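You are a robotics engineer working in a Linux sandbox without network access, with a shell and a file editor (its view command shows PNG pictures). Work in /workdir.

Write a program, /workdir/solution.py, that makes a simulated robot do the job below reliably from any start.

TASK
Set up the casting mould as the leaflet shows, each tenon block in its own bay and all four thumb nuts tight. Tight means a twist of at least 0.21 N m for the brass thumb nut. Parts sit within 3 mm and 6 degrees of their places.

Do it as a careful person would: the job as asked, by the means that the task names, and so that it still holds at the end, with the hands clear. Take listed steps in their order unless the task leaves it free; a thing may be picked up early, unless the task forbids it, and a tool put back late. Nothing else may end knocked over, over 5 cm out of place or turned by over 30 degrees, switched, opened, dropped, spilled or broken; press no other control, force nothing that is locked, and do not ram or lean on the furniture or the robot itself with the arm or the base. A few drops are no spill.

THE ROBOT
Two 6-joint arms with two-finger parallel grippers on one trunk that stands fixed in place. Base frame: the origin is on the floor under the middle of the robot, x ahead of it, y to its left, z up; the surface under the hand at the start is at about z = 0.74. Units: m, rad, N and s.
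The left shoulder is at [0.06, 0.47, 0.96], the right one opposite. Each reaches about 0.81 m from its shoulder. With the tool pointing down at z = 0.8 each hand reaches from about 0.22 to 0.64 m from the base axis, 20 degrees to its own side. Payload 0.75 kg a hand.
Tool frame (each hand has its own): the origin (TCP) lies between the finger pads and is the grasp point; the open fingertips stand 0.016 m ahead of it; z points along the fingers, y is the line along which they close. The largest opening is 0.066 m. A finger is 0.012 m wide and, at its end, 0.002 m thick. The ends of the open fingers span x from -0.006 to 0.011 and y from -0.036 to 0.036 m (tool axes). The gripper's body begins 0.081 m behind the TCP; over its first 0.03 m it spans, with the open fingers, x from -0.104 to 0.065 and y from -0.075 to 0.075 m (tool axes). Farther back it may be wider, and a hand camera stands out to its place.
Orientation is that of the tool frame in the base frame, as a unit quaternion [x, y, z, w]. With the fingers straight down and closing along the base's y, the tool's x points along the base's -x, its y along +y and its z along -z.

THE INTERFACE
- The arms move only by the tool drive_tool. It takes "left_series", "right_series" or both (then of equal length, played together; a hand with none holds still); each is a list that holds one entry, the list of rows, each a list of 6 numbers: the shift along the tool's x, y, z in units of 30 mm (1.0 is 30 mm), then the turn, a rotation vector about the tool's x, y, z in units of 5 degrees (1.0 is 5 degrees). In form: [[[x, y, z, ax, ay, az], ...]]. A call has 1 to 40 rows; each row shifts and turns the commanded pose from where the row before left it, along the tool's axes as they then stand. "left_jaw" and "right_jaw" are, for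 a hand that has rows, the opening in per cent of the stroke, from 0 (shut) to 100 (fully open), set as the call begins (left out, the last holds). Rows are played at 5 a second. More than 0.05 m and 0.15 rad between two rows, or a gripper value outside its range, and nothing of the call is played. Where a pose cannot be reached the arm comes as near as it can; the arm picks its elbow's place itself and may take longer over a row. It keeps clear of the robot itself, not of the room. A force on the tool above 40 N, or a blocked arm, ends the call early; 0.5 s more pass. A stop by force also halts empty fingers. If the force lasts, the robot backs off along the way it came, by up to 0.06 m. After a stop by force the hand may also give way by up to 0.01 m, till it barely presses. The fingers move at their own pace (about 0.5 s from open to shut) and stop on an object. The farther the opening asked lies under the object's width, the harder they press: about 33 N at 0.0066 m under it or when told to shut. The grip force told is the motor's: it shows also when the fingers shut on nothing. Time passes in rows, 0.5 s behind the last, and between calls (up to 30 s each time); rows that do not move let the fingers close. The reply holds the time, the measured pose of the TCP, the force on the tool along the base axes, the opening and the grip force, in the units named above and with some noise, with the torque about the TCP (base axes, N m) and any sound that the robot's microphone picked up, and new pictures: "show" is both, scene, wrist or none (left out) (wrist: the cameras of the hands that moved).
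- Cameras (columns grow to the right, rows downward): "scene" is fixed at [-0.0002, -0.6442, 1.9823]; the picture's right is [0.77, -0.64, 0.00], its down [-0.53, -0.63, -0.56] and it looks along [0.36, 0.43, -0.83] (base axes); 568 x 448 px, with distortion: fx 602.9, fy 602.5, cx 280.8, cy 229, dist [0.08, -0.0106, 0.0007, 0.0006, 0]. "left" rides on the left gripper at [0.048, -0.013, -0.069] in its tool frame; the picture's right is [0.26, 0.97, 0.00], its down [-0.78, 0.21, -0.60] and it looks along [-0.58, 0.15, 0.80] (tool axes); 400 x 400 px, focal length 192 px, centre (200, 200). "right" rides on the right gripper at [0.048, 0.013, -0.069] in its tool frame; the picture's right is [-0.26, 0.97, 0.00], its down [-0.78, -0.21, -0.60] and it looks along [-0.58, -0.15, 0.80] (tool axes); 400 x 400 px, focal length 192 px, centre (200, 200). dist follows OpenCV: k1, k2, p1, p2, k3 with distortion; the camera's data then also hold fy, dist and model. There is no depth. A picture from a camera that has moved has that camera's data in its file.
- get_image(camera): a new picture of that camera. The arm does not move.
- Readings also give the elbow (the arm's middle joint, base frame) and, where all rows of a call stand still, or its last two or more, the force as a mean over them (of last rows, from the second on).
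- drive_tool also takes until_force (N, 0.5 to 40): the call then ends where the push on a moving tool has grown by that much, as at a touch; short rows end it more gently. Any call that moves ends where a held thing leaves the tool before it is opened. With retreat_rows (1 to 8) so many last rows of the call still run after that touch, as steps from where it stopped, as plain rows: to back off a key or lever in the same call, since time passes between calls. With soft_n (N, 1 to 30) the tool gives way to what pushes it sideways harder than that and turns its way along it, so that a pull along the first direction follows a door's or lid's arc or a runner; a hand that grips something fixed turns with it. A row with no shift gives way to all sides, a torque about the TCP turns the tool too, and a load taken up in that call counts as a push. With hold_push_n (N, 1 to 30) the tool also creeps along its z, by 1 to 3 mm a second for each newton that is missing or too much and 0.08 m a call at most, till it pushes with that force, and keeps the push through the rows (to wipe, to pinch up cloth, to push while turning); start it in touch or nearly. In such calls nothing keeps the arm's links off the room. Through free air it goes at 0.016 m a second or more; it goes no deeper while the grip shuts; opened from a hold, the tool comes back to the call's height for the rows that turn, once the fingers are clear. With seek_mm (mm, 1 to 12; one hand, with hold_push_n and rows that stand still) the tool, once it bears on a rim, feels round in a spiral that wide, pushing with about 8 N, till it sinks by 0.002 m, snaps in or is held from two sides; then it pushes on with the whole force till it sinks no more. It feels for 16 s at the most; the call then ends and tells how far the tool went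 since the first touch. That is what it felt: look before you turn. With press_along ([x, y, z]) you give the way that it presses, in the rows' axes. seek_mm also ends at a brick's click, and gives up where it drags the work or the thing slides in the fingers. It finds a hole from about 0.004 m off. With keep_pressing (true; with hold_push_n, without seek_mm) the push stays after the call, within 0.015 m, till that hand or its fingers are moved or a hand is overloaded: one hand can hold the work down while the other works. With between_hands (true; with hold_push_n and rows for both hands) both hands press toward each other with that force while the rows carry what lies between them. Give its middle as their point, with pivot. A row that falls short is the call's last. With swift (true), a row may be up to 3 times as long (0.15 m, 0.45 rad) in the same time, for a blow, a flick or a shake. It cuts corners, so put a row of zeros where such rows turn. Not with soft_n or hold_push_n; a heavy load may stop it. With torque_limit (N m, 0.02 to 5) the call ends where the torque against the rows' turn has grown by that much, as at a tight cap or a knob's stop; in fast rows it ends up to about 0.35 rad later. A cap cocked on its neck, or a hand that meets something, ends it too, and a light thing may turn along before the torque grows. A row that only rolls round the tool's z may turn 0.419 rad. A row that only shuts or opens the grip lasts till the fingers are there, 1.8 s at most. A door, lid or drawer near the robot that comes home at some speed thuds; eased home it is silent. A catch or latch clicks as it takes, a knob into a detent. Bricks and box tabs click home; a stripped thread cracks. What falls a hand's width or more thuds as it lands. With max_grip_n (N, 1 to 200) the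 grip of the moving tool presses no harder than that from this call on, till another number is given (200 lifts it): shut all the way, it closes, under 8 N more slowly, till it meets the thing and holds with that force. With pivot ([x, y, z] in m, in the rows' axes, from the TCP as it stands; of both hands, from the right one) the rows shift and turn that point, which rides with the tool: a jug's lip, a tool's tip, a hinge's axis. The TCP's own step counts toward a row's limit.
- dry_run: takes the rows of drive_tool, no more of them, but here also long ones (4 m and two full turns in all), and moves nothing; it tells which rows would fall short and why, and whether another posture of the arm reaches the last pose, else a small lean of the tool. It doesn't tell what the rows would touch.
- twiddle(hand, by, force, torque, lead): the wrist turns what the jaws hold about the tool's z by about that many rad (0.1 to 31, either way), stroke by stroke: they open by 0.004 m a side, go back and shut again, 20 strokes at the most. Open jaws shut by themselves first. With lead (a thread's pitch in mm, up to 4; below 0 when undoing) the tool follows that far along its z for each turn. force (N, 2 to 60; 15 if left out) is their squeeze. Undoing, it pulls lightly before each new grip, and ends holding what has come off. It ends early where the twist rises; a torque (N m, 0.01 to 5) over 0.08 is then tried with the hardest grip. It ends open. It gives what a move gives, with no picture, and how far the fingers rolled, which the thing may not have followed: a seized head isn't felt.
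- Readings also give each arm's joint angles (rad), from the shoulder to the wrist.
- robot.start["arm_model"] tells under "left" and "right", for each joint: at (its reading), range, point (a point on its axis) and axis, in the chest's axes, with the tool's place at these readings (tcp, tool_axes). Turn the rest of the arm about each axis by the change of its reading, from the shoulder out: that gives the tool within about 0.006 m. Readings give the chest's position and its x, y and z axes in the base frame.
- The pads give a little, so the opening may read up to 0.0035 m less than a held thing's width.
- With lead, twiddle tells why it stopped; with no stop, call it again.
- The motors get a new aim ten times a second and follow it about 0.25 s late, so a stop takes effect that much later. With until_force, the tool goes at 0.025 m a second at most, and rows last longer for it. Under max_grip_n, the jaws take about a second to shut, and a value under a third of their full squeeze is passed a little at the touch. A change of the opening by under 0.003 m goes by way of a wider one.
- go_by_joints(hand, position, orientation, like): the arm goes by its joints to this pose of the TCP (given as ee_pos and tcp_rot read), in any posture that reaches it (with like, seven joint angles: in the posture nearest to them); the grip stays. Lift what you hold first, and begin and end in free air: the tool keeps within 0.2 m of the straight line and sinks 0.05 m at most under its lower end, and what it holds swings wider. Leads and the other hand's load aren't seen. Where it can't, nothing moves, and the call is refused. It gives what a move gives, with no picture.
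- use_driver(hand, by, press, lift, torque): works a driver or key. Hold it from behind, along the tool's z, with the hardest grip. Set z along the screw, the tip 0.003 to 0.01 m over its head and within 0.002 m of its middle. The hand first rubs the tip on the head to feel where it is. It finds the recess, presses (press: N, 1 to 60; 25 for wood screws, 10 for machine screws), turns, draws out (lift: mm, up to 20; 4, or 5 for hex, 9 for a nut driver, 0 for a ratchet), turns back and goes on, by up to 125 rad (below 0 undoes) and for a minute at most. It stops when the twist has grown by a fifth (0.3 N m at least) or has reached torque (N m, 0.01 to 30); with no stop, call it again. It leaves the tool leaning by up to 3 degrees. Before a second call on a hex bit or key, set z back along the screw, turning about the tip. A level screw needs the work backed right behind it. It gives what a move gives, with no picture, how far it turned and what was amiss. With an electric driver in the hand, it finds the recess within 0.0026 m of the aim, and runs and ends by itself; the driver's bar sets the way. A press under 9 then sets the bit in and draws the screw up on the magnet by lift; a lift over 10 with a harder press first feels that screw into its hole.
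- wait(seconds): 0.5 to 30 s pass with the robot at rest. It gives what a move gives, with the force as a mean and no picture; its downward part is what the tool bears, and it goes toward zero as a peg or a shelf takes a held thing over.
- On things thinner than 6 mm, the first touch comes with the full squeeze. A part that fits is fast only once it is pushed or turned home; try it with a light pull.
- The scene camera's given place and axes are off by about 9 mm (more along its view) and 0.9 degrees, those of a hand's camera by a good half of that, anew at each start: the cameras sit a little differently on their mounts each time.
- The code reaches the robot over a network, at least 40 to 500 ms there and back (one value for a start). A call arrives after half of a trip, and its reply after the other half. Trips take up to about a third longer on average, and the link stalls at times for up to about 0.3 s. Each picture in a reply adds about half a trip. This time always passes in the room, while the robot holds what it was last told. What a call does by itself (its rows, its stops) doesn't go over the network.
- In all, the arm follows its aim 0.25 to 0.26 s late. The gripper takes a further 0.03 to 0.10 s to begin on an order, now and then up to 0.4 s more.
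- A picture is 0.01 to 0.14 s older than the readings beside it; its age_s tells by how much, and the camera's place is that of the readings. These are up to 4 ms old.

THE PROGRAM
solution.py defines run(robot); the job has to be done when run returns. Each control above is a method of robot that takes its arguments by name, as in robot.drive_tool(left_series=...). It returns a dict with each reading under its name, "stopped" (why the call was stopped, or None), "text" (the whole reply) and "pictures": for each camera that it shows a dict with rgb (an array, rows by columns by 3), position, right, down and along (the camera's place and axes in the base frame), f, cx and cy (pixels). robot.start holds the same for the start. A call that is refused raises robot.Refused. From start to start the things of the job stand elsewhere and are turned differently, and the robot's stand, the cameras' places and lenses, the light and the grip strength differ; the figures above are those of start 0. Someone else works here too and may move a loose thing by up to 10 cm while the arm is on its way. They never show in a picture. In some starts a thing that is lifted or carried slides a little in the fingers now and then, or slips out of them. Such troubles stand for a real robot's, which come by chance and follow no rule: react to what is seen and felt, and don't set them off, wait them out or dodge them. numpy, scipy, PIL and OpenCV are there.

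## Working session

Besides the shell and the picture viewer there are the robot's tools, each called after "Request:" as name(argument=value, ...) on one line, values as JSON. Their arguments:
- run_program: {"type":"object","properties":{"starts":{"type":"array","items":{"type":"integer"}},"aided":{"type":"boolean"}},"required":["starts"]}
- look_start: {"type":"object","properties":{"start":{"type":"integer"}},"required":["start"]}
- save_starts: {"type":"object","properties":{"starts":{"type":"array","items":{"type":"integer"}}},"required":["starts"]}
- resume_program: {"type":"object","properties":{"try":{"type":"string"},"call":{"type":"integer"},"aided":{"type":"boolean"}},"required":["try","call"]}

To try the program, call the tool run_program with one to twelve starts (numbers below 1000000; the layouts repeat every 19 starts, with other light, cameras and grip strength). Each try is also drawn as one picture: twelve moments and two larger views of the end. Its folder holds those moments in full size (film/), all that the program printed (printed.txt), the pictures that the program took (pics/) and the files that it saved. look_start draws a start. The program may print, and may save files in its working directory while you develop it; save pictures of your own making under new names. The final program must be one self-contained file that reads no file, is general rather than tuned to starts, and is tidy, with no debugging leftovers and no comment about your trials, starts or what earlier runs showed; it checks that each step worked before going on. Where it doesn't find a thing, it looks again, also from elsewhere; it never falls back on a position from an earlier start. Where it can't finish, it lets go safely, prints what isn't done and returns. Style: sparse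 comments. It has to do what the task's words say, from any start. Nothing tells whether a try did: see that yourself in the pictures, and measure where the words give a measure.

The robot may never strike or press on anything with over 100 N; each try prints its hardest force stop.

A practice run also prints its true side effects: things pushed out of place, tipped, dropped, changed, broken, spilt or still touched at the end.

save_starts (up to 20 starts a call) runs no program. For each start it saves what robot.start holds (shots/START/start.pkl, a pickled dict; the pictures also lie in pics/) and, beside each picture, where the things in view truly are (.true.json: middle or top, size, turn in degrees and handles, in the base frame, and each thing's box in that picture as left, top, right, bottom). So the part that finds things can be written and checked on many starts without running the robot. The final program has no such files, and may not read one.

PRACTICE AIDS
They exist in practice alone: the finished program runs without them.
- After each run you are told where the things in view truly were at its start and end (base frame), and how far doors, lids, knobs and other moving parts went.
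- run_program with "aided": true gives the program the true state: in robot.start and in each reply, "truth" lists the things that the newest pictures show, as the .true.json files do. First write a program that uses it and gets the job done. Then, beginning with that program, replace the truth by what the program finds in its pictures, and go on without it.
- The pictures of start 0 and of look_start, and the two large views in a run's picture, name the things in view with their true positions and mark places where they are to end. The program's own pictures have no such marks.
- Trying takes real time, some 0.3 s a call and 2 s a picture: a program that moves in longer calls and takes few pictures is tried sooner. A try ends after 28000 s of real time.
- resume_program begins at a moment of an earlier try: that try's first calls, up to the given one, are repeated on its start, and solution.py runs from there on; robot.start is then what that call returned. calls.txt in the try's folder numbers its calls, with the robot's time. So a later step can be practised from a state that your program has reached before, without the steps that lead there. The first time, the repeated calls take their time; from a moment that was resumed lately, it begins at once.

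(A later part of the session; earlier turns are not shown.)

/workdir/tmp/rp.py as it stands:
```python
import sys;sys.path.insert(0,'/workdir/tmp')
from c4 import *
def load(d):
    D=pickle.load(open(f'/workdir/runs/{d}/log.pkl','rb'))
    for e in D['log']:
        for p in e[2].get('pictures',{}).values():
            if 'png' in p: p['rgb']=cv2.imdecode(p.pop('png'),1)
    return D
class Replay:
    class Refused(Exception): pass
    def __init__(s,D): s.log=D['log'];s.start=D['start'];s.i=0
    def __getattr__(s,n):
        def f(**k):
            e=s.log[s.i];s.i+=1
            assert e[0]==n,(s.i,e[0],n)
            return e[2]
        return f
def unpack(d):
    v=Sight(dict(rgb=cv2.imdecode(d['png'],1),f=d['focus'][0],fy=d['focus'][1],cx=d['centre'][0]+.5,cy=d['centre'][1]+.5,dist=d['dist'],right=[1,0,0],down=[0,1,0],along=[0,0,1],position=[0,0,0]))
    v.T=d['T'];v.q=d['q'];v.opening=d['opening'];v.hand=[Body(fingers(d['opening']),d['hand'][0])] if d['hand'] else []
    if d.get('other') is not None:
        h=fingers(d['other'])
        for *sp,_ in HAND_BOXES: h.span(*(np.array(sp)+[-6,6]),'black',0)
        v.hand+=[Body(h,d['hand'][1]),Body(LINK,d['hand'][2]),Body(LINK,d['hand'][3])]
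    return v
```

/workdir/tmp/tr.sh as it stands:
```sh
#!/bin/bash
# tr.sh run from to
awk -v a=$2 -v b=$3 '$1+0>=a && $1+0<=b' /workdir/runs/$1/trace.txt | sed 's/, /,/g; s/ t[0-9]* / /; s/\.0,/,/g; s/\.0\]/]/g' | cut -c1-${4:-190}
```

View /workdir/tmp/o.png

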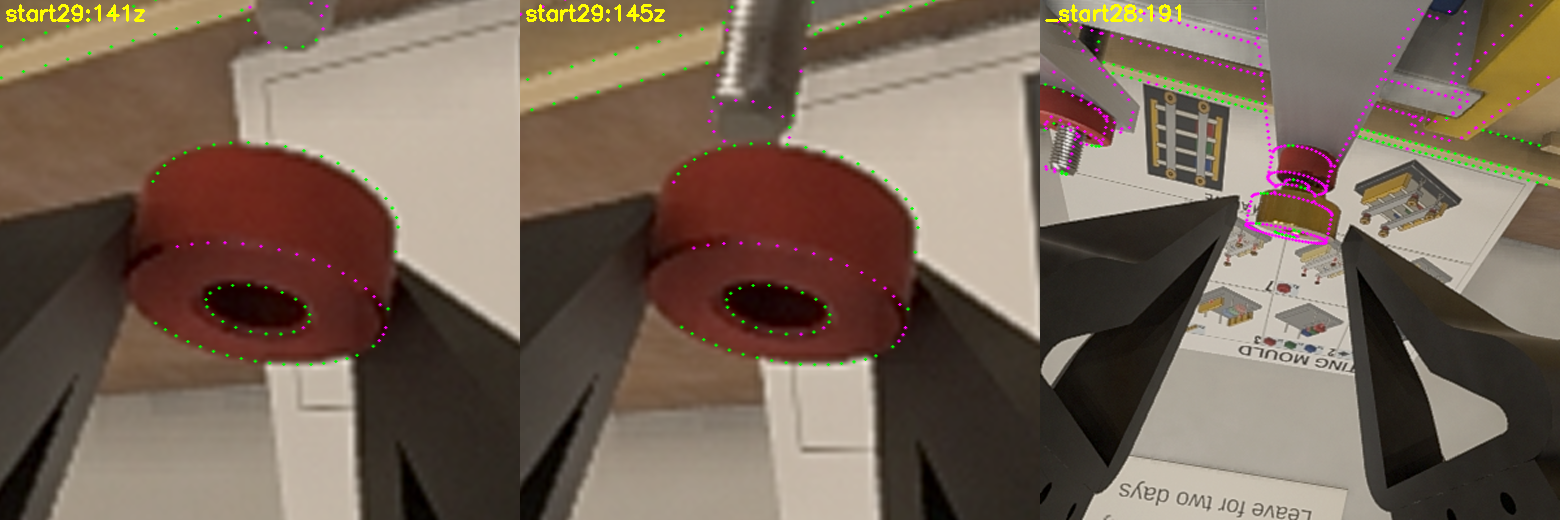

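```bash
cd /workdir; tmp/tr.sh 027_start30 64 128 150 | grep -v -E "sunk|confirm" | head -36; tmp/tr.sh 027_start30 530 560 150 | head -20; cat tmp/lg.py
```

```text
64  look#7 cam [0.62] dr [0.5] pl [-0.8,-0.3,-0]
64  SEATED blue tenon block at (46,47) mm on the plate [0.48,0.48][0.97,0.97] 
64 SNAP green tenon block at (0,47) mm on the plate
64 plan green tenon block [-179,-186,4] tilt0 left c2.8 lean40 [-0,-0,7] direct
66  look#8 cam [0.49] dr [1.1] pl [-0.8,-0.3,-0]
69  land [2.8,1.7,1.1]
73  look#9 cam [0.62] dr [0.2] pl [-0.8,-0.3,-0] held[0.48,0.48,0.45][0.88,0.88,0.85] [2,0.3,-1.2][-0.6,-0.8,0.8] at [-178.9,-183.3,44.3] w45.3
73  taken [3.3,-0.4,-2][6.4,-0.7,0.8]
73 insert green tenon block at (0,47) mm on the plate
76  look#10 cam [0.66] dr [0.3] pl [-0.5,-0.1,-0.1] held[0.37,0.36,0.37][0.84,0.83,0.84] [-0.3,0.4,0.5][-0.1,0.1,0.2] at [-1.3,52.6,54.6] w45.3
78  land [2.1,0.9]
79   peck 1 [8.6,0,7.3][-2,-1.2,1.1]
80  look#11 cam [0.65] dr [0.3] pl [-0.6,0.1,-0.1] held[0.24,0.39,0.4][0.71,0.88,0.89] [-1.3,0.1,-0.7][0.8,-13.3,-1.2] at [6.2,48.6,44.5] w44.4
82  look#12 cam [0.67] dr [0.3] pl [-0.5,-0.3,-0.1] held[0.45,0.45,0.45][0.92,0.93,0.93] [0.2,0.1,-0.2][-0.1,-0.2,-0.2] at [6.8,53.1,48.6] w44.4
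85  land [19.2,17.1,16]
86 TROUBLE the left arm stopped in row 10 (left hand): FORCE 46 N (the readings are from af
86   peck 2 [13,4.8,23.1][-2.7,1.3,-0.2]
87  look#13 cam [0.62] dr [0.4] pl [-0.6,-0.7,-0] held[0.45,0.45,0.45][0.92,0.92,0.92] [0,0,-0.1][0.1,-0,-0.1] at [11.5,53,60.8] w44.4
90  look#14 cam [0.63] dr [0.4] pl [-0.6,-0.6,-0] held[0.48,0.48,0.49][0.94,0.94,0.95] [-0.1,-0,-0.3][-0.1,0,0] at [8.3,56,63.4] w44.4
92  look#15 cam [0.64] dr [0.5] pl [-0.7,-0.7,-0] held[0.49,0.48,0.49][0.95,0.95,0.95] [0.1,-0,-0][-0,0,-0] at [7.7,56.1,62.7] w44.4
94  look#16 cam [0.64] dr [0.4] pl [-0.6,-0.6,0] held[0.47,0.47,0.47][0.93,0.93,0.94] [0,0,0.2][-0,0.1,-0] at [6.4,56.3,61.5] w44.4
96  look#17 cam [0.64] dr [0.4] pl [-0.7,-0.5,-0] held[0.47,0.47,0.47][0.93,0.93,0.93] [0,-0,0.1][0,0,0] at [4.9,57.2,60] w44.4
98  look#18 cam [0.63] dr [0.5] pl [-0.7,-0.5,-0] held[0.47,0.47,0.47][0.93,0.93,0.93] [-0,0,0.1][0,0.1,-0] at [5,57.2,60] w44.4
100  look#19 cam [0.62] dr [0.5] pl [-0.7,-0.5,-0] held[0.47,0.47,0.47][0.93,0.93,0.93] [0,-0,-0][-0,-0,0] at [5.1,56.8,60.2] w44.4
103  land [10.4,9.8,9.9]
104 TROUBLE the left arm stopped in row 4 (left hand): FORCE 45 N (the readings are from aft
104   peck 1 [7.6,3.1,18.6][2.2,3.2,0.5]
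105  look#20 cam [0.66] dr [0.7] pl [1.8,-4.2,1.1] held[0.46,0.46,0.46][0.93,0.93,0.93] [-0.1,-0.1,-0.5][-0,-1,0.1] at [6.1,51.9,56.4] w44.4
108  land [12.5,11.5,10.2]
109 TROUBLE the left arm stopped in row 10 (left hand): FORCE 43 N (the readings are from af
109   peck 2 [9,-0.5,22][-3.5,1.8,-0.4]
110  look#21 cam [0.63] dr [0.7] pl [3.7,-7.6,2.2] held[0.46,0.46,0.46][0.92,0.92,0.92] [0,0.1,0.6][0,1,-0.1] at [10,43.6,59.2] w44.3
112 TROUBLE the left arm stopped in row 6 (left hand): FORCE 41 N (the readings are from aft
112 recover
115  look#22 cam [0.63] dr [0.7] pl [8.1,-12.9,3.6] held[0.53,0.53,0.53][0.83,0.82,0.83] [0.2,0,-0.1][-0.1,0.6,-0] at [20.6,40.5,135.3] w44.3
115 put down
530 SNAP washer at (96,42) mm on the plate
530 plan washer [-184,-119,-8] tilt0 left c3.1 lean35 [-0,0,3] direct
533  look#151 cam [0.5] dr [0.4] pl [0.9,-11.1,4]
533  confirm True fit0.78 [-1.9,-0.6,-0][0,-0,-0]
536  land [1.6,1.6,0.7]
539 TROUBLE the left arm stopped in row 1 (left hand): FORCE 40 N (the readings are from aft
539 recover
543  look#152 cam [0.44] dr [0.2] pl [1.1,-9,3.8]
546  look#153 cam [0.36] dr [0.3] pl [1.3,-11,3.6]
546  NOT SEATED green tenon block at (0,47) mm on the plate [0.32,0.46][0.4,0.55] [1.9,2,-1.7][3.4,0.1,0.6] fit0.46
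546  NOT SEATED bay wall at (69,0) mm on the plate [0.68,0.78,0.26][0.66,0.76,0.27] [-0.2,0.4,0.1][0.1,-1,0.2] fit0.78
546 search bay wall
548  look#154 cam [0.36] dr [0.1] pl [1.3,-11,3.6]
551  look#155 cam [0.51] dr [0.3] pl [1.1,-10.7,3.7]
553  look#156 cam [0.55] dr [0.2] pl [0.7,-10.5,3.6]
555  look#157 cam [0.39] dr [0.3] pl [1.1,-10.8,3.6]
557  look#158 cam [0.49] dr [0.1] pl [1.4,-11.1,3.7]
559  look#159 cam [0.53] dr [0.2] pl [1.4,-11.1,3.7]
import sys;sys.path.insert(0,'/workdir/tmp')
from rp import *
D=pickle.load(open(f'/workdir/runs/{sys.argv[1]}/log.pkl','rb'))
for n in range(int(sys.argv[2]),int(sys.argv[3])+1):
    nm,k,r,tag,A=D['log'][n-1]
    if nm=='get_image': print(n,nm,k);continue
    h='left' if 'left_series' in k or k.get('hand')=='left' else 'right';s=np.array([-1,1,1,-1,1,-1]) if h=='left' else 1
    aim=D['log'][min(n,len(D['log'])-1)][4][h=='right'][0]
    print(n,nm,h,len(k.get(h+'_series',[[]])[0]),{a:b for a,b in k.items() if 'series' not in a and a not in('like','position','orientation')},'q',(np.array(r[h+'_joint angles'])[[0,1,3,4,5,6]]*s).round(2).tolist(),'aim',aim.round(2).tolist(),'F',r[h+'_wrist_force'],'w',r[h+'_grip_width'],r['stopped'],'|',r['text'].split('\n')[0][:150] if len(sys.argv)>4 else '')
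```

```bash
cd /workdir; wc -l src/*.py; cat mk.sh; cat tmp/full.py; cat tmp/ed.py
```

```text
    93 src/a_base.py
   149 src/b_shapes.py
   262 src/c_vision.py
   203 src/d_parts.py
   419 src/e_world.py
   310 src/f_arm.py
   364 src/g_plan.py
   557 src/h_job.py
    11 src/i_run.py
  2368 total
#!/bin/bash
cd /workdir; cat src/[a-y]_*.py "$@" > solution.py
G['cap']=3300
def body(job):
    if not RESUME: job.survey()
    job.assemble(10)
    snap(job,'end')
    job.withdraw(); job.report()
def run(robot): session(robot,body)
def sub(f,a,b):
    s=open(f).read();assert s.count(a)==1,(f,a,s.count(a));open(f,'w').write(s.replace(a,b))
def cut(f,a,z,b):
    s=open(f).read();assert s.count(a)==1,(f,a,s.count(a));i=s.index(a);j=s.index(z,i+1) if z else len(s);open(f,'w').write(s[:i]+b+s[j:])
```

```bash
cd /workdir; cat src/h_job.py
```

```text
# ---------------------------------------------------------------- the job

# Targets of the first looks, for the left hand: x, y and distance in mm; swing, tilt and roll in degrees.
SURVEY = [(-180, 300, 300, 0, 0, 0), (0, 400, 300, 0, 10, -30), (200, 320, 300, 0, 20, 0), (20, 200, 270, -30, 10, 20),
          (40, 20, 270, 10, 35, 0), (0, 20, 300, -30, 20, -35), (-30, 30, 260, 30, 10, 40), (-170, 20, 300, 20, 0, 0),
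          (-190, 170, 300, 0, 0, 0)]
PECK, PITCH, TIGHT = 7 * MM, 1.25 * MM, 0.21
# For entering corner first, along and across a part: how far it dips and how far short it lands (mm).
DIPS = {END_WALL: ((3, 1.7), (2, 1.8)), BAY_WALL: ((3, 1.2), (1.2, 1.8)), **dict.fromkeys(BLOCKS, ((2.5, 2.5), (2.5, 2.5)))}


def about_pinch(cov, grip):
    """Covariance of a held part's nudge, given that of one about the point where it is pinched."""
    J = np.eye(6)
    J[:3, 3:] = np.cross(np.eye(3), grip[:3, 3] - PINCH).T
    return J @ cov @ J.T


def squared_up(kind, grip):
    """Where a part lies in the hand once the closing fingers have centred and aligned it."""
    across = grip[1, :3]
    normal = unit(across * [1, 1, 0]) if kind.is_round else np.sign(across) * (np.abs(across) == np.abs(across).max())
    axis = np.cross(grip[:3, :3] @ normal, [0, 1, 0])
    grip = pose(PINCH, rot(unit(axis) * np.arcsin(min(norm(axis), 1)))) @ pose(-PINCH) @ grip
    grip[1, 3] = 0
    return grip


def corner_first(kind, mouth, way, turn):
    """Poses that dip a corner of a part into its seat, slide it against the seat's corner and set the part level."""
    signs = np.array([(1, 1), (-1, -1), (1, -1), (-1, 1)][turn % 4])
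    (dip, short), axes = np.array(DIPS[kind]) * MM * signs, kind.upright(mouth)[:3, :2]
    pushes = (1.0 if kind is BAY_WALL else 2.2, 2.2)
    corner = mouth[:3, 3] + axes @ (signs * kind.half[:2]) - kind.half[2] * UP
    tilt, short, push = np.cross(UP, axes @ (dip / (2 * kind.half[:2]))), axes @ short, axes @ (signs * pushes) * MM
    steps = [(-3, 0, 1), (-1, 0, 1), (1, 0, 1), (3, 0, 1), (4.5, 0.3, 1), (5.5, 0.65, 1), (6.5, 1, 1), (8, 1, 1), (9, 0.9, 0.7),
             (9, 0.7, 0.3), (9, 0.55, 0), (9, 0.5, 0)]
    return [pose(corner + share * (short + push) - short + min(depth, 1 + 3 * tilted) * MM * (way + UP) - depth * MM * UP,
                 rot(tilted * tilt)) @ pose(-corner) @ mouth for depth, share, tilted in steps]


def stirring(mouth, way, turn):
    """Poses that set a part on its studs and stir it about while bearing down."""
    angles = 2.4 * turn + np.arange(14) * 0.9
    radii = np.sin(np.linspace(0.5, np.pi, 14)) * min(1.2 + 0.3 * turn, 3) * MM
    steps = [depth * MM * way for depth in (-3, -1, 1, 3, 5)]
    steps += [PECK * way + radius * rot_z(angle)[0] for angle, radius in zip(angles, radii)]
    return [shifted(mouth, step) for step in steps + [PECK * way - depth * MM * UP for depth in (1.5, 3)]]


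class Job:
    def __init__(self, robot):
        self.robot, self.world, self.steps = robot, World(), leaflet_steps()
        self.seats = [seat for step in self.steps for seat in step]
        self.arms, self.mishap = [Arm(robot, name) for name in ('left', 'right')], np.zeros(3)

    # ------------------------------------------------ moving and looking

    def other(self, arm):
        return self.arms[arm is self.arms[0]]

    def loads(self, *arms):
        return [Body(arm.held.shape, arm.tool() @ arm.grip) for arm in arms if arm.held]

    def travel(self, arm, end, jaw=None):
        """Go to a posture. The other arm makes way if it is near the route, or near what lies below its end."""
        other, low = self.other(arm), arm.solve(shifted(arm.tool(end), -0.07 * UP))
        if min(room_at(arm, q, 66, other.bodies()) for q in (end, low)) > 0.025 and self.move(arm, end, jaw):
            return
        parked = self.move(other, PARKED) or self.move(arm, PARKED) and self.move(other, PARKED)
        if not (parked and self.move(arm, end, jaw)):
            raise Trouble(f'no clear way for the {arm.name} arm')

    def move(self, arm, end, jaw=None):
        """Go to a posture if there is a clear way. Gives whether there was."""
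        if arm.adrift:
            arm.anchor(arm.q - lag(arm.q, -1))
        if np.allclose(arm.wanted, end):
            return True
        other = self.other(arm)
        stations = route(arm, arm.q, end, max(arm.opening, jaw or 0), self.world.scene() + other.bodies() + self.loads(other))
        if stations is None:
            return False
        stations = [arm.wanted] + stations
        arm.drift, arm.trim, arm.landings = np.eye(4), np.zeros(6), 0
        arm.follow([q for a, b in zip(stations, stations[1:]) for q in ramp(a, b)] + [end], jaw)
        return True

    def look(self, *arms):
        """Take pictures with the hands' cameras, and learn from them where the hands and the first one's load are."""
        views, plates, scene = [], [], self.world.scene()
        for arm in arms:
            view, other = arm.picture(), self.other(arm)
            arm.add_fix(view, arm.place_view(view, scene + other.bodies() + self.loads(other), 2.5)[0])
            views, plates = views + [view], plates + [PLATE.T.copy()]
        for arm, view, plate in zip(arms, views, plates):
            view.T = PLATE.T @ inv(plate) @ view.T
            arm.drift = view.T @ inv(arm.camera(view.q)[0])
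        for seat in self.seats:
            if seat.part:
                seat.part.T = seat.T
        for arm, view in zip(arms, views):
            view.hand = [Body(view.hand[0].shape, arm.tool())] + self.other(arm).bodies()
            view.sort_colours(scene + self.loads(*self.arms))
        if arms[0].held:
            self.check_hold(arms[0], views)
        for view in views:
            view.hand += self.loads(*self.arms)
        return views

    def check_hold(self, arm, views):
        """Find how the held part lies in the fingers: about as before, turned between the pads, or slid."""
        part, tool, found = arm.held, arm.tool(), []
        turn = np.kron(np.eye(2), tool[:3, :3])
        if arm.opening < arm.width - 5:
            raise Trouble(f'the {part.kind.name} has slipped out of the fingers')
        for shift, angle in ((0.9, 1.0), (1.0, 7), (4.5, 7)):
            part.T = tool @ arm.hold
            cov = about_pinch(spread((shift, 0.4, shift), (0.5, angle, 0.5)), arm.hold)
            fit = locate_body(part, views, self.world.scene() + [part], turn @ cov @ turn.T)[1]
            found.append((fit, part.kind.nearest(part.T, tool @ arm.hold)))
        best = np.argmax(self.world.judge(part, views, *zip(*found)) - np.array([0, 0.06, 0.09]) / len(views) ** 2)
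        part.fit, part.T = found[best]
        arm.grip = inv(tool) @ part.T
        if best:
            arm.hold = arm.grip

    def watch(self, arm, sights, postures, across):
        """Post the other arm where it sees some points while this one works in some postures. Gives who can look."""
        other = self.other(arm)
        scene = self.world.scene() + [body for q in postures for body in arm.bodies(q)]
        line = other.camera(other.q)[0][:3, 3] - np.mean(sights, 0)
        near = norm(line) < 0.33 and abs(unit(line) @ across) < 0.45
        if near and room_at(other, other.q, 66, scene) > 0.02 and in_sight(other, other.q, sights, scene) == 1:
            return arm, other
        swing = (12 if other.name == 'left' else -12) * DEG
        q = viewpoint(other, sights, (0.24, 0.28, 0.33, 0.39), scene, swing, 10 * DEG, np.array([0, -50, 50]) * DEG, across)
        if q is not None and (self.move(other, q, 66) or self.move(other, PARKED) and self.move(other, q, 66)):
            return arm, other
        self.move(other, PARKED)
        return (arm,)

    def overview(self):
        """The scene camera's picture, with what the dark arms hide now filled in from the first one."""
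        first, picture = self.robot.start['pictures']['scene']['rgb'], self.robot.get_image(camera='scene')['pictures']['scene']
        lighter = cv2.blur(first.sum(2) / (picture['rgb'].sum(2) + 1.0), (3, 3)) > 1.1
        return {**picture, 'rgb': np.where(lighter[..., None], first, picture['rgb'])}

    def survey(self):
        for arm in self.arms:
            arm.anchor(PARKED)
            arm.wanted = PARKED
        tries = [(*find_tray(picture), picture) for picture in (self.overview(), self.robot.start['pictures']['scene'])]
        frame, _, picture = tries[0] if tries[0][1] > 0.8 * tries[1][1] else tries[1]
        above, ROOM.T = Sight(picture), inv(frame)
        above.T = inv(frame) @ above.T
        locate_camera(above, FURNITURE, spread(10, 0.9))
        above.sort_colours(FURNITURE)
        self.world.find_leaflet([above])
        views = []
        for arm in self.arms:
            arm.origin = inv(frame) @ arm.shoulder
        for arm, side in zip(self.arms, (1, -1)):
            taken = []
            for x, y, distance, swing, tilt, roll in SURVEY:
                q = viewpoint(arm, np.array([(x, side * y, 0)]) * MM, [distance * MM], FURNITURE,
                              side * swing * DEG, tilt * DEG, [side * roll * DEG])
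                if q is not None:
                    self.travel(arm, q, 66)
                    taken.append(arm.picture())
            if arm.calibrate(taken) < 4:
                raise Trouble(f'the {arm.name} camera does not find the tray')
            self.move(arm, PARKED)
            views += taken
        ROOM.T = shifted(ROOM.T, np.mean([arm.errors[6:9] for arm in self.arms], 0))
        for view in views:
            view.sort_colours(FURNITURE)
        self.world.find_leaflet(views + [above])
        self.world.check_racks(views + [above])
        for view in views:
            self.world.absorb(view)
        self.world.review(views)
        return views

    # ------------------------------------------------ taking and putting down

    def choose(self, seat):
        """The loose part that is easiest to bring to a seat, and the plan for it."""
        if not self.world.loose(seat.kind):
            self.search(seat.kind)
        parts = sorted(self.world.loose(seat.kind), key=lambda part: norm(part.T[:3, 3] - seat.T[:3, 3]))
        for quick in (True, False):
            plans = [(plan_for(self.arms, part, seat, self.world.scene(part), quick), part) for part in parts]
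            plans = [(plan, part) for plan, part in plans if plan and (plan.cost < 4 or not quick)]
            if plans:
                return min(plans, key=lambda entry: entry[0].cost)
        raise Trouble(f'no {seat.kind.name} is found within reach')

    def approach(self, seat):
        """Hover over a part for a seat, once a close look agrees with the plan. Gives both."""
        for _ in range(5):
            plan, part = self.choose(seat)
            expected = part.T
            self.travel(plan.arm, plan.arm.solve(shifted(plan.tool, HOVER * UP)), 66)
            view, = self.look(plan.arm)
            there = self.world.confirm(part, view)
            self.world.absorb(view, part)
            self.world.prune()
            if there and part in self.world.parts:
                part.T = part.kind.nearest(part.T, expected)
                plan.tool, change = part.T @ inv(expected) @ plan.tool, gap(expected, part.T)
                fits = hand_room(plan.tool, plan.opening, self.world.scene(), MM) > (-2 * MM if plan.cost > 10 else 0.2 * MM)
                if fits and norm(change[:3]) < 0.015 and norm(change[3:]) < 0.2 and np.isfinite(strain(plan.arm.solve(plan.tool))):
                    return plan, part
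                part.T = part.kind.upright(part.T)
        raise Trouble(f'the {seat.kind.name} is not where it seemed to be')

    def take(self, plan, part):
        arm, kind = plan.arm, part.kind
        top = part.T[2, 3] + kind.depth(-part.T[:3, :3])
        over = shifted(plan.tool, (top + 5 * MM - apply(plan.tool, TIPS)[:, 2].min()) * UP)

        def height():
            return apply(arm.tool(), PINCH)[2] - apply(plan.tool, PINCH)[2]

        arm.land(over, TIPS, 1.2 * MM, 4, plan.opening)
        for tries in range(3):
            arm.glide(plan.tool, 4 * MM)
            if height() > 0.7 * MM:
                arm.press(min(height(), 4 * MM))
            if arm.miss(plan.tool, TIPS) < (2.2 + 0.5 * tries) * MM and -2.5 * MM < height() < 2.5 * MM:
                break
            if height() > 5 * MM or tries == 2:
                raise Trouble(f'the fingers did not get down round the {kind.name}')
            arm.landings = 1
            arm.correct(plan.tool)
            arm.glide(over, 6 * MM)
            arm.descend(over)
        tool = arm.tool()
        arm.set_jaw(0, 3)
        if not plan.width - 4.5 < arm.opening < plan.opening - 4:
            arm.set_jaw(plan.opening)
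            raise Trouble(f'the fingers did not close on the {kind.name}')
        self.world.parts.remove(part)
        arm.held, arm.width = part, plan.width
        arm.hold = arm.grip = squared_up(kind, inv(tool) @ part.T)
        arm.glide(shifted(arm.tool(arm.wanted), HOVER * UP), 9 * MM)
        self.look(arm)

    def let_go(self, arm, opening, rise=HOVER):
        """Open the fingers and lift them clear. Gives the part, which is in the world again."""
        part = arm.held
        part.T, part.views, part.racked = arm.tool() @ arm.grip, [], False
        arm.relax()
        arm.set_jaw(opening)
        arm.held = None
        self.world.parts.append(part)
        arm.glide(shifted(arm.tool(arm.wanted), rise * UP), 7 * MM)
        return part

    def put_down(self, arm, stop):
        """Set the held part on a free spot, as near as may be to the pose `stop`."""
        kind = arm.held.kind
        site = staging_site([arm], kind, self.world.scene(), 0.6 * MM, inv(arm.grip)[None])
        if stop is not None:
            site.cost[0, :, 0] += [norm(gap(stop, T) * np.repeat([60, 8], 3)) for T in site.poses]
        k = site.best(0, 0, arm.width) if len(site.poses) else None
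        if k is None:
            raise Trouble(f'no place to put the {kind.name} down')
        self.travel(arm, arm.solve(shifted(site.tool(k, 0), 0.025 * UP)))
        self.look(arm)
        tool = site.poses[k] @ inv(arm.grip)
        arm.land(shifted(tool, 6 * MM * UP), TIPS, 2 * MM, 2)
        arm.press(0.009)
        part = self.let_go(arm, site.allows(k, 0))
        part.T = kind.upright(lying_flat(kind, part.T, Ground(self.world.scene(part), part.T[:3, 3])))

    # ------------------------------------------------ fitting

    def sunk(self, arm, seat):
        """How far the corners of the held part's underside are past the mouth of its seat."""
        kind = seat.kind
        corners = apply(kind.upright(arm.tool() @ arm.grip), kind.half * CORNERS[::2] * [*[0.4 if kind.is_round else 1] * 2, 1])
        return seat.T[2, 3] - kind.half[2] + seat.entry - corners[:, 2]

    def follow_slots(self, seat, views):
        """The end walls have play in their grooves: aim a bay wall at its slots as they stand."""
        ends = []
        for end in self.steps[1]:
            end.part.T = end.T.copy()
            locate_body(end.part, views, self.world.scene(), spread((0.5, 0.6, 0.1), (1.0, 0.1, 0.3)))
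            slot = min(SLOTS, key=lambda x: abs(apply(end.T, [x * MM, 0, 0])[0] - seat.T[0, 3]))
            ends.append(apply(end.part.T, np.array([slot, 1.6, 23]) * MM))
        along = ends[1] - ends[0]
        seat.place = inv(PLATE.T) @ pose((*np.mean(ends, 0)[:2], seat.T[2, 3]), rot_z(np.arctan2(along[1], along[0])))

    def release_pose(self, arm, seat):
        """Where the held part is to be let go, the pose in which it meets its seat's mouth, and the jaw's opening."""
        now = arm.tool() @ arm.grip
        for margin in (0.4 * MM, -1.2 * MM):
            site = seat_site([arm], seat, self.world.scene(), margin, inv(arm.grip)[None])
            if norm(now[:2, 3] - seat.T[:2, 3]) < 0.02:
                site.cost[0, :, 0] += [3 * norm(gap(now, T)[3:]) for T in site.poses]
            k = site.best(0, 0, arm.width)
            if k is not None:
                goal = site.poses[k]
                rise = seat.T[2, 3] + seat.entry - goal[2, 3]
                return goal, shifted(goal, rise * seat.kind.upright(goal)[:3, 2]), site.allows(k, 0)
        raise Trouble(f'the {seat.kind.name} cannot be put in as it is held')

    def peck(self, arm, seat, mouth, attempt):
        """Bring the held part to its seat's mouth and work it in under a light push."""
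        kind, to_tool = seat.kind, inv(arm.grip)
        way = arm.give(mouth @ to_tool, mouth[:3, 3] - kind.half[2] * UP)
        for turn in range(attempt, attempt + 4):
            moves = corner_first(kind, mouth, way, turn) if kind in DIPS else stirring(mouth, way, turn)
            q = arm.solve(moves[0] @ to_tool)
            easy = strain(q) < strain(arm.solve(mouth @ to_tool)) + 0.5
            if easy and clearance(hand_at(moves[0] @ to_tool, arm.width), self.world.scene(), MM) > 0:
                break
        else:
            moves = stirring(mouth, way, attempt)
        arm.land(moves[0] @ to_tool, apply(arm.grip, kind.half * [(-1, 0, -1), (1, 0, -1)]), 1.3 * MM, 3, way=way)
        with contextlib.suppress(Halted):
            arm.follow([arm.solve(T @ to_tool) for T in moves[1:]])

    def slide_in(self, arm, seat, goal, mouth, eyes):
        """Take a part that has entered on down in growing steps, while all of it follows. Gives whether it did."""
        way, depth, sent = unit(gap(mouth, goal)[:3]), norm(gap(mouth, goal)[:3]), PECK
        while (self.sunk(arm, seat) @ (0.5 * np.eye(4) + 0.125)).min() > 0.52 * min(sent, depth):
            if sent >= depth or self.sunk(arm, seat).min() > depth - 1.5 * MM:
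                return True
            sent, astray = min(3 * sent, depth), gap(mouth, arm.tool() @ arm.grip)[:3]
            astray = (astray - way * (astray @ way)).clip(-5 * MM, 5 * MM)
            arm.trim = arm.trim + 0.5 * (arm.solve(shifted(arm.tool(), -astray)) - arm.q)
            arm.glide(shifted(mouth, sent * way) @ inv(arm.grip), 4 * MM)
            self.look(*eyes)
        return False

    def hover(self, arm, seat):
        """Hold a part over its seat, with the other arm watching if that helps. Gives who can look."""
        goal, mouth, _ = self.release_pose(arm, seat)
        kind, tools = seat.kind, np.array([shifted(mouth, 0.022 * UP), shifted(mouth, 0.05 * UP), goal]) @ inv(arm.grip)
        self.travel(arm, arm.solve(tools[0]))
        sights = apply(kind.upright(mouth), kind.half * [(-0.9, 0, 0.3), (0.9, 0, 0.3), (0, 0, -1)])
        across = unit(arm.camera(arm.q)[0][:3, 3] - mouth[:3, 3]) if kind.is_round else mouth[:3, 0]
        return (arm,) if kind in BLOCKS else self.watch(arm, sights, arm.solve(tools), across)

    def insert(self, arm, seat):
        eyes = None
        for attempt in range(14):
            goal, mouth, opening = self.release_pose(arm, seat)
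            off = gap(arm.tool() @ arm.grip, mouth)
            if eyes is None or norm(off[:2]) > 0.012 or norm(off[3:]) > 0.3:
                eyes = self.hover(arm, seat)
            else:
                self.peck(arm, seat, mouth, attempt)
            before, views = inv(PLATE.T), self.look(*eyes)
            goal, mouth = PLATE.T @ before @ np.array([goal, mouth])
            if self.slide_in(arm, seat, goal, mouth, eyes):
                part = self.let_go(arm, opening, HOVER + (mouth[2, 3] - goal[2, 3]) / 2)
                self.check_seat(seat, part, self.look(*eyes))
                return
            if self.sunk(arm, seat).max() > -5 * MM:
                arm.glide(shifted(arm.tool(), (self.sunk(arm, seat).max() + 9 * MM) * UP), 4 * MM)
                views = self.look(*eyes)
            if seat.kind is BAY_WALL:
                self.follow_slots(seat, views)
        raise Trouble(f'the {seat.kind.name} does not go in')

    def check_seat(self, seat, part, views):
        if self.world.is_seated(part, seat, views):
            part.T, part.seat, seat.part = seat.T.copy(), seat, part
        else:
            part.seat, part.views, self.mishap = None, views, seat.T[:3, 3]
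            seat.clear()
            if self.world.coverage_in(part, views) < 0.45:
                self.world.parts.remove(part)

    def fill(self, seat):
        plan, part = self.approach(seat)
        self.take(plan, part)
        if plan.direct:
            self.insert(plan.arm, seat)
        else:
            self.put_down(plan.arm, plan.stop)

    # ------------------------------------------------ turning the nuts

    def gauge(self, arm, seat):
        """Look how far a nut has come down its stud. Gives the gap that is left above its washer."""
        part, views = seat.part, self.look(arm)
        if locate_body(part, views, self.world.scene(), spread((0.3, 0.3, 1.5), 0.2))[1] < 0.25:
            raise Trouble('the nut does not show on its stud')
        seat.place[2, 3] = part.T[2, 3]
        return seat.place[2, 3] - NUT_DOWN * MM

    def straddle(self, stroke, attitudes):
        """Bring the open fingers down on both sides of a nut."""
        arm = stroke.arm
        self.travel(arm, arm.solve(shifted(stroke.tools(attitudes)[0], 0.035 * UP)), 42)
        other = self.other(arm)
        if min(room_at(arm, q, 42, other.bodies()) for q in arm.solve(stroke.tools(attitudes))) < 0.025:
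            self.travel(other, PARKED)
        self.gauge(arm, stroke.seat)
        arm.land(stroke.tools(attitudes)[0], TIPS, 1.2 * MM, 4)

    def turn(self, stroke, attitudes, jaw):
        """Shut the fingers to `jaw` mm, sweep, open them and swing back. Gives the twist at the end of the sweep."""
        arm, tools = stroke.arm, stroke.tools(attitudes)
        bearing = [shifted(T, -min(0.5 * k, 2) * MM * UP) for k, T in enumerate(tools)]
        arm.follow([arm.wanted] * 2 + list(arm.solve(np.array(bearing))), jaw)
        twist = arm.twist()
        arm.follow([arm.wanted] + list(arm.solve(tools[::-1])), 42)
        arm.landings = 2
        arm.correct(tools[0])
        return twist

    def run_down(self, seat):
        """Spin a nut down till it nearly bears; any farther would lever up the other end of its bar."""
        stroke = Stroke(self.arms, seat, self.world.scene(seat.part))
        arm, stalls = stroke.arm, 0
        self.straddle(stroke, stroke.long)
        left = self.gauge(arm, seat) - 0.8 * MM
        while left > 0.2 * MM:
            steps = int(np.ceil(min(left, PITCH) / PITCH * 2 * np.pi / stroke.STEP))
            for done in range(0, steps, len(stroke.long) - 1):
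                self.turn(stroke, stroke.long[:steps - done + 1], 26)
            before, left = left, self.gauge(arm, seat) - 0.8 * MM
            stalls = stalls + 1 if before - left < 0.3 * min(before, PITCH) else 0
            if stalls > 1 and left < 2.5 * MM:
                break
            if stalls > 2:
                raise Trouble('the nut does not run down its stud')
        seat.stage = 1
        arm.glide(shifted(arm.tool(arm.wanted), HOVER * UP), 7 * MM)

    def tighten(self, seat):
        """Turn a nut in short sweeps with the full grip, till the twist is well over that of an empty sweep."""
        stroke = Stroke(self.arms, seat, self.world.scene(seat.part))
        arm, twists = stroke.arm, []
        self.straddle(stroke, stroke.short)
        idle = np.mean([self.turn(stroke, stroke.short, 42) for _ in range(2)])
        while len(twists) < 2 or min(twists[-2:]) < TIGHT + (0.07 if len(twists) < 12 else 0.03):
            if len(twists) == 24:
                raise Trouble(f'the twist gets no higher than {np.median(twists[-5:]):.2f} N m')
            self.gauge(arm, seat)
            twists.append(self.turn(stroke, stroke.short, 0) - idle)
        seat.stage, seat.twist = seat.stage + 1, np.mean(twists[-2:])
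        arm.glide(shifted(arm.tool(arm.wanted), HOVER * UP), 7 * MM)

    # ------------------------------------------------ putting things right

    def look_at(self, spot, swing=0.0):
        """Take in the things round a point with a hand that can see it. Gives the view, or None."""
        for arm in sorted(self.arms, key=lambda arm: norm(arm.base[:3, 3] - spot) + np.sign(arm.base[1, 3]) * swing / 4):
            q = viewpoint(arm, spot[None], (0.22, 0.27, 0.33), self.world.scene(), swing, 15 * DEG, np.array([0, -40, 40]) * DEG)
            if q is not None:
                self.travel(arm, q, 66)
                view, = self.look(arm)
                self.world.absorb(view)
                self.world.prune()
                return view
        return None

    def search(self, kind):
        """Look about, first where something went amiss, until no part of a kind is missing."""
        spots = [np.array([x, y, 0]) * MM for x in (-190, 0, 190) for y in (-480, -320, -160, 0, 160, 320)]
        spots = [self.mishap] + sorted(spots, key=lambda spot: norm(spot - self.mishap))
        for swing, spot in itertools.product(np.array([0, 40, -40]) * DEG, spots):
            if kind not in self.world.missing():
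                return
            known = list(self.world.parts)
            view = self.look_at(np.r_[spot[:2], level_under(np.r_[spot[:2], 0.2], self.world.scene(LEAFLET)).clip(0)], swing)
            for part in [part for part in self.world.parts if part not in known]:
                views = [view, self.look_at(part.T[:3, 3], swing - np.sign(swing + 0.1) * 45 * DEG) or view]
                if part in self.world.parts:
                    self.world.review(views, [part])

    def inspect(self):
        """Check the parts in the mould from two sides."""
        views = list(filter(None, (self.look_at(0.05 * UP, swing * DEG) for swing in (-25, 25))))
        for seat in self.seats:
            if seat.part and views:
                self.check_seat(seat, seat.part, views)

    def back_off(self, arm):
        """Lift a hand clear of what is near it. If its load holds it back, that is let go."""
        if arm.held and arm.opening < arm.width - 5:
            arm.held = None
        if not arm.held and arm.opening < 5:
            arm.set_jaw(12)
        for _ in range(4):
            if room_at(arm, arm.q, arm.opening, self.world.scene()) > 0.015:
                break
            try:
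                arm.glide(shifted(arm.tool(), 0.022 * UP), 6 * MM)
            except Trouble:
                if arm.held and arm.opening > arm.width - 5:
                    self.let_go(arm, arm.width + 8)
                raise

    def recover(self):
        for arm in self.arms:
            self.back_off(arm)
        for arm in self.arms:
            if arm.held:
                self.look(arm)
                self.put_down(arm, None)
        if any(seat.part for seat in self.seats):
            self.inspect()
        for kind in self.world.missing():
            self.search(kind)

    def to_do(self):
        """What is left to do, in order, as pairs of an action and a seat. The nuts are tightened crosswise."""
        tasks, nuts = [], [self.steps[-1][k] for k in (0, 3, 1, 2)]
        for seat in self.seats:
            tasks += [(self.fill, seat)] * (not seat.part) + [(self.run_down, seat)] * (seat in nuts and not seat.stage)
        return tasks + [(self.tighten, seat) for stage in (2, 3) for seat in nuts if seat.stage < stage]

    def assemble(self, patience=16):
        """Do the steps in their order, taking stock after each mishap, till one has been tried too often."""
        troubled, tries = False, collections.Counter()
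        while self.to_do():
            action, seat = task = self.to_do()[0]
            tries[task] += 1
            if tries[task] > patience:
                return
            try:
                if troubled:
                    self.recover()
                else:
                    action(seat)
                troubled = False
            except (Trouble, self.robot.Refused) as trouble:
                print(f'{seat}: {trouble}')
                if not troubled:
                    self.mishap = min((arm.tool()[:3, 3] for arm in self.arms), key=lambda place: place[2])
                troubled = True

    def withdraw(self):
        """Leave both hands empty and clear of the work."""
        for arm in self.arms * 2:
            with contextlib.suppress(Trouble, self.robot.Refused):
                self.back_off(arm)
                if arm.held:
                    self.put_down(arm, None)
                self.move(arm, PARKED)

    def report(self):
        for seat in self.seats:
            if not seat.part:
                print(f'Not done: the {seat} is not in place.')
            elif seat.kind is NUT:
                print(f'The {seat} is tight at {seat.twist:.2f} N m.' if seat.stage > 1 else f'Not done: the {seat} is loose.')
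```

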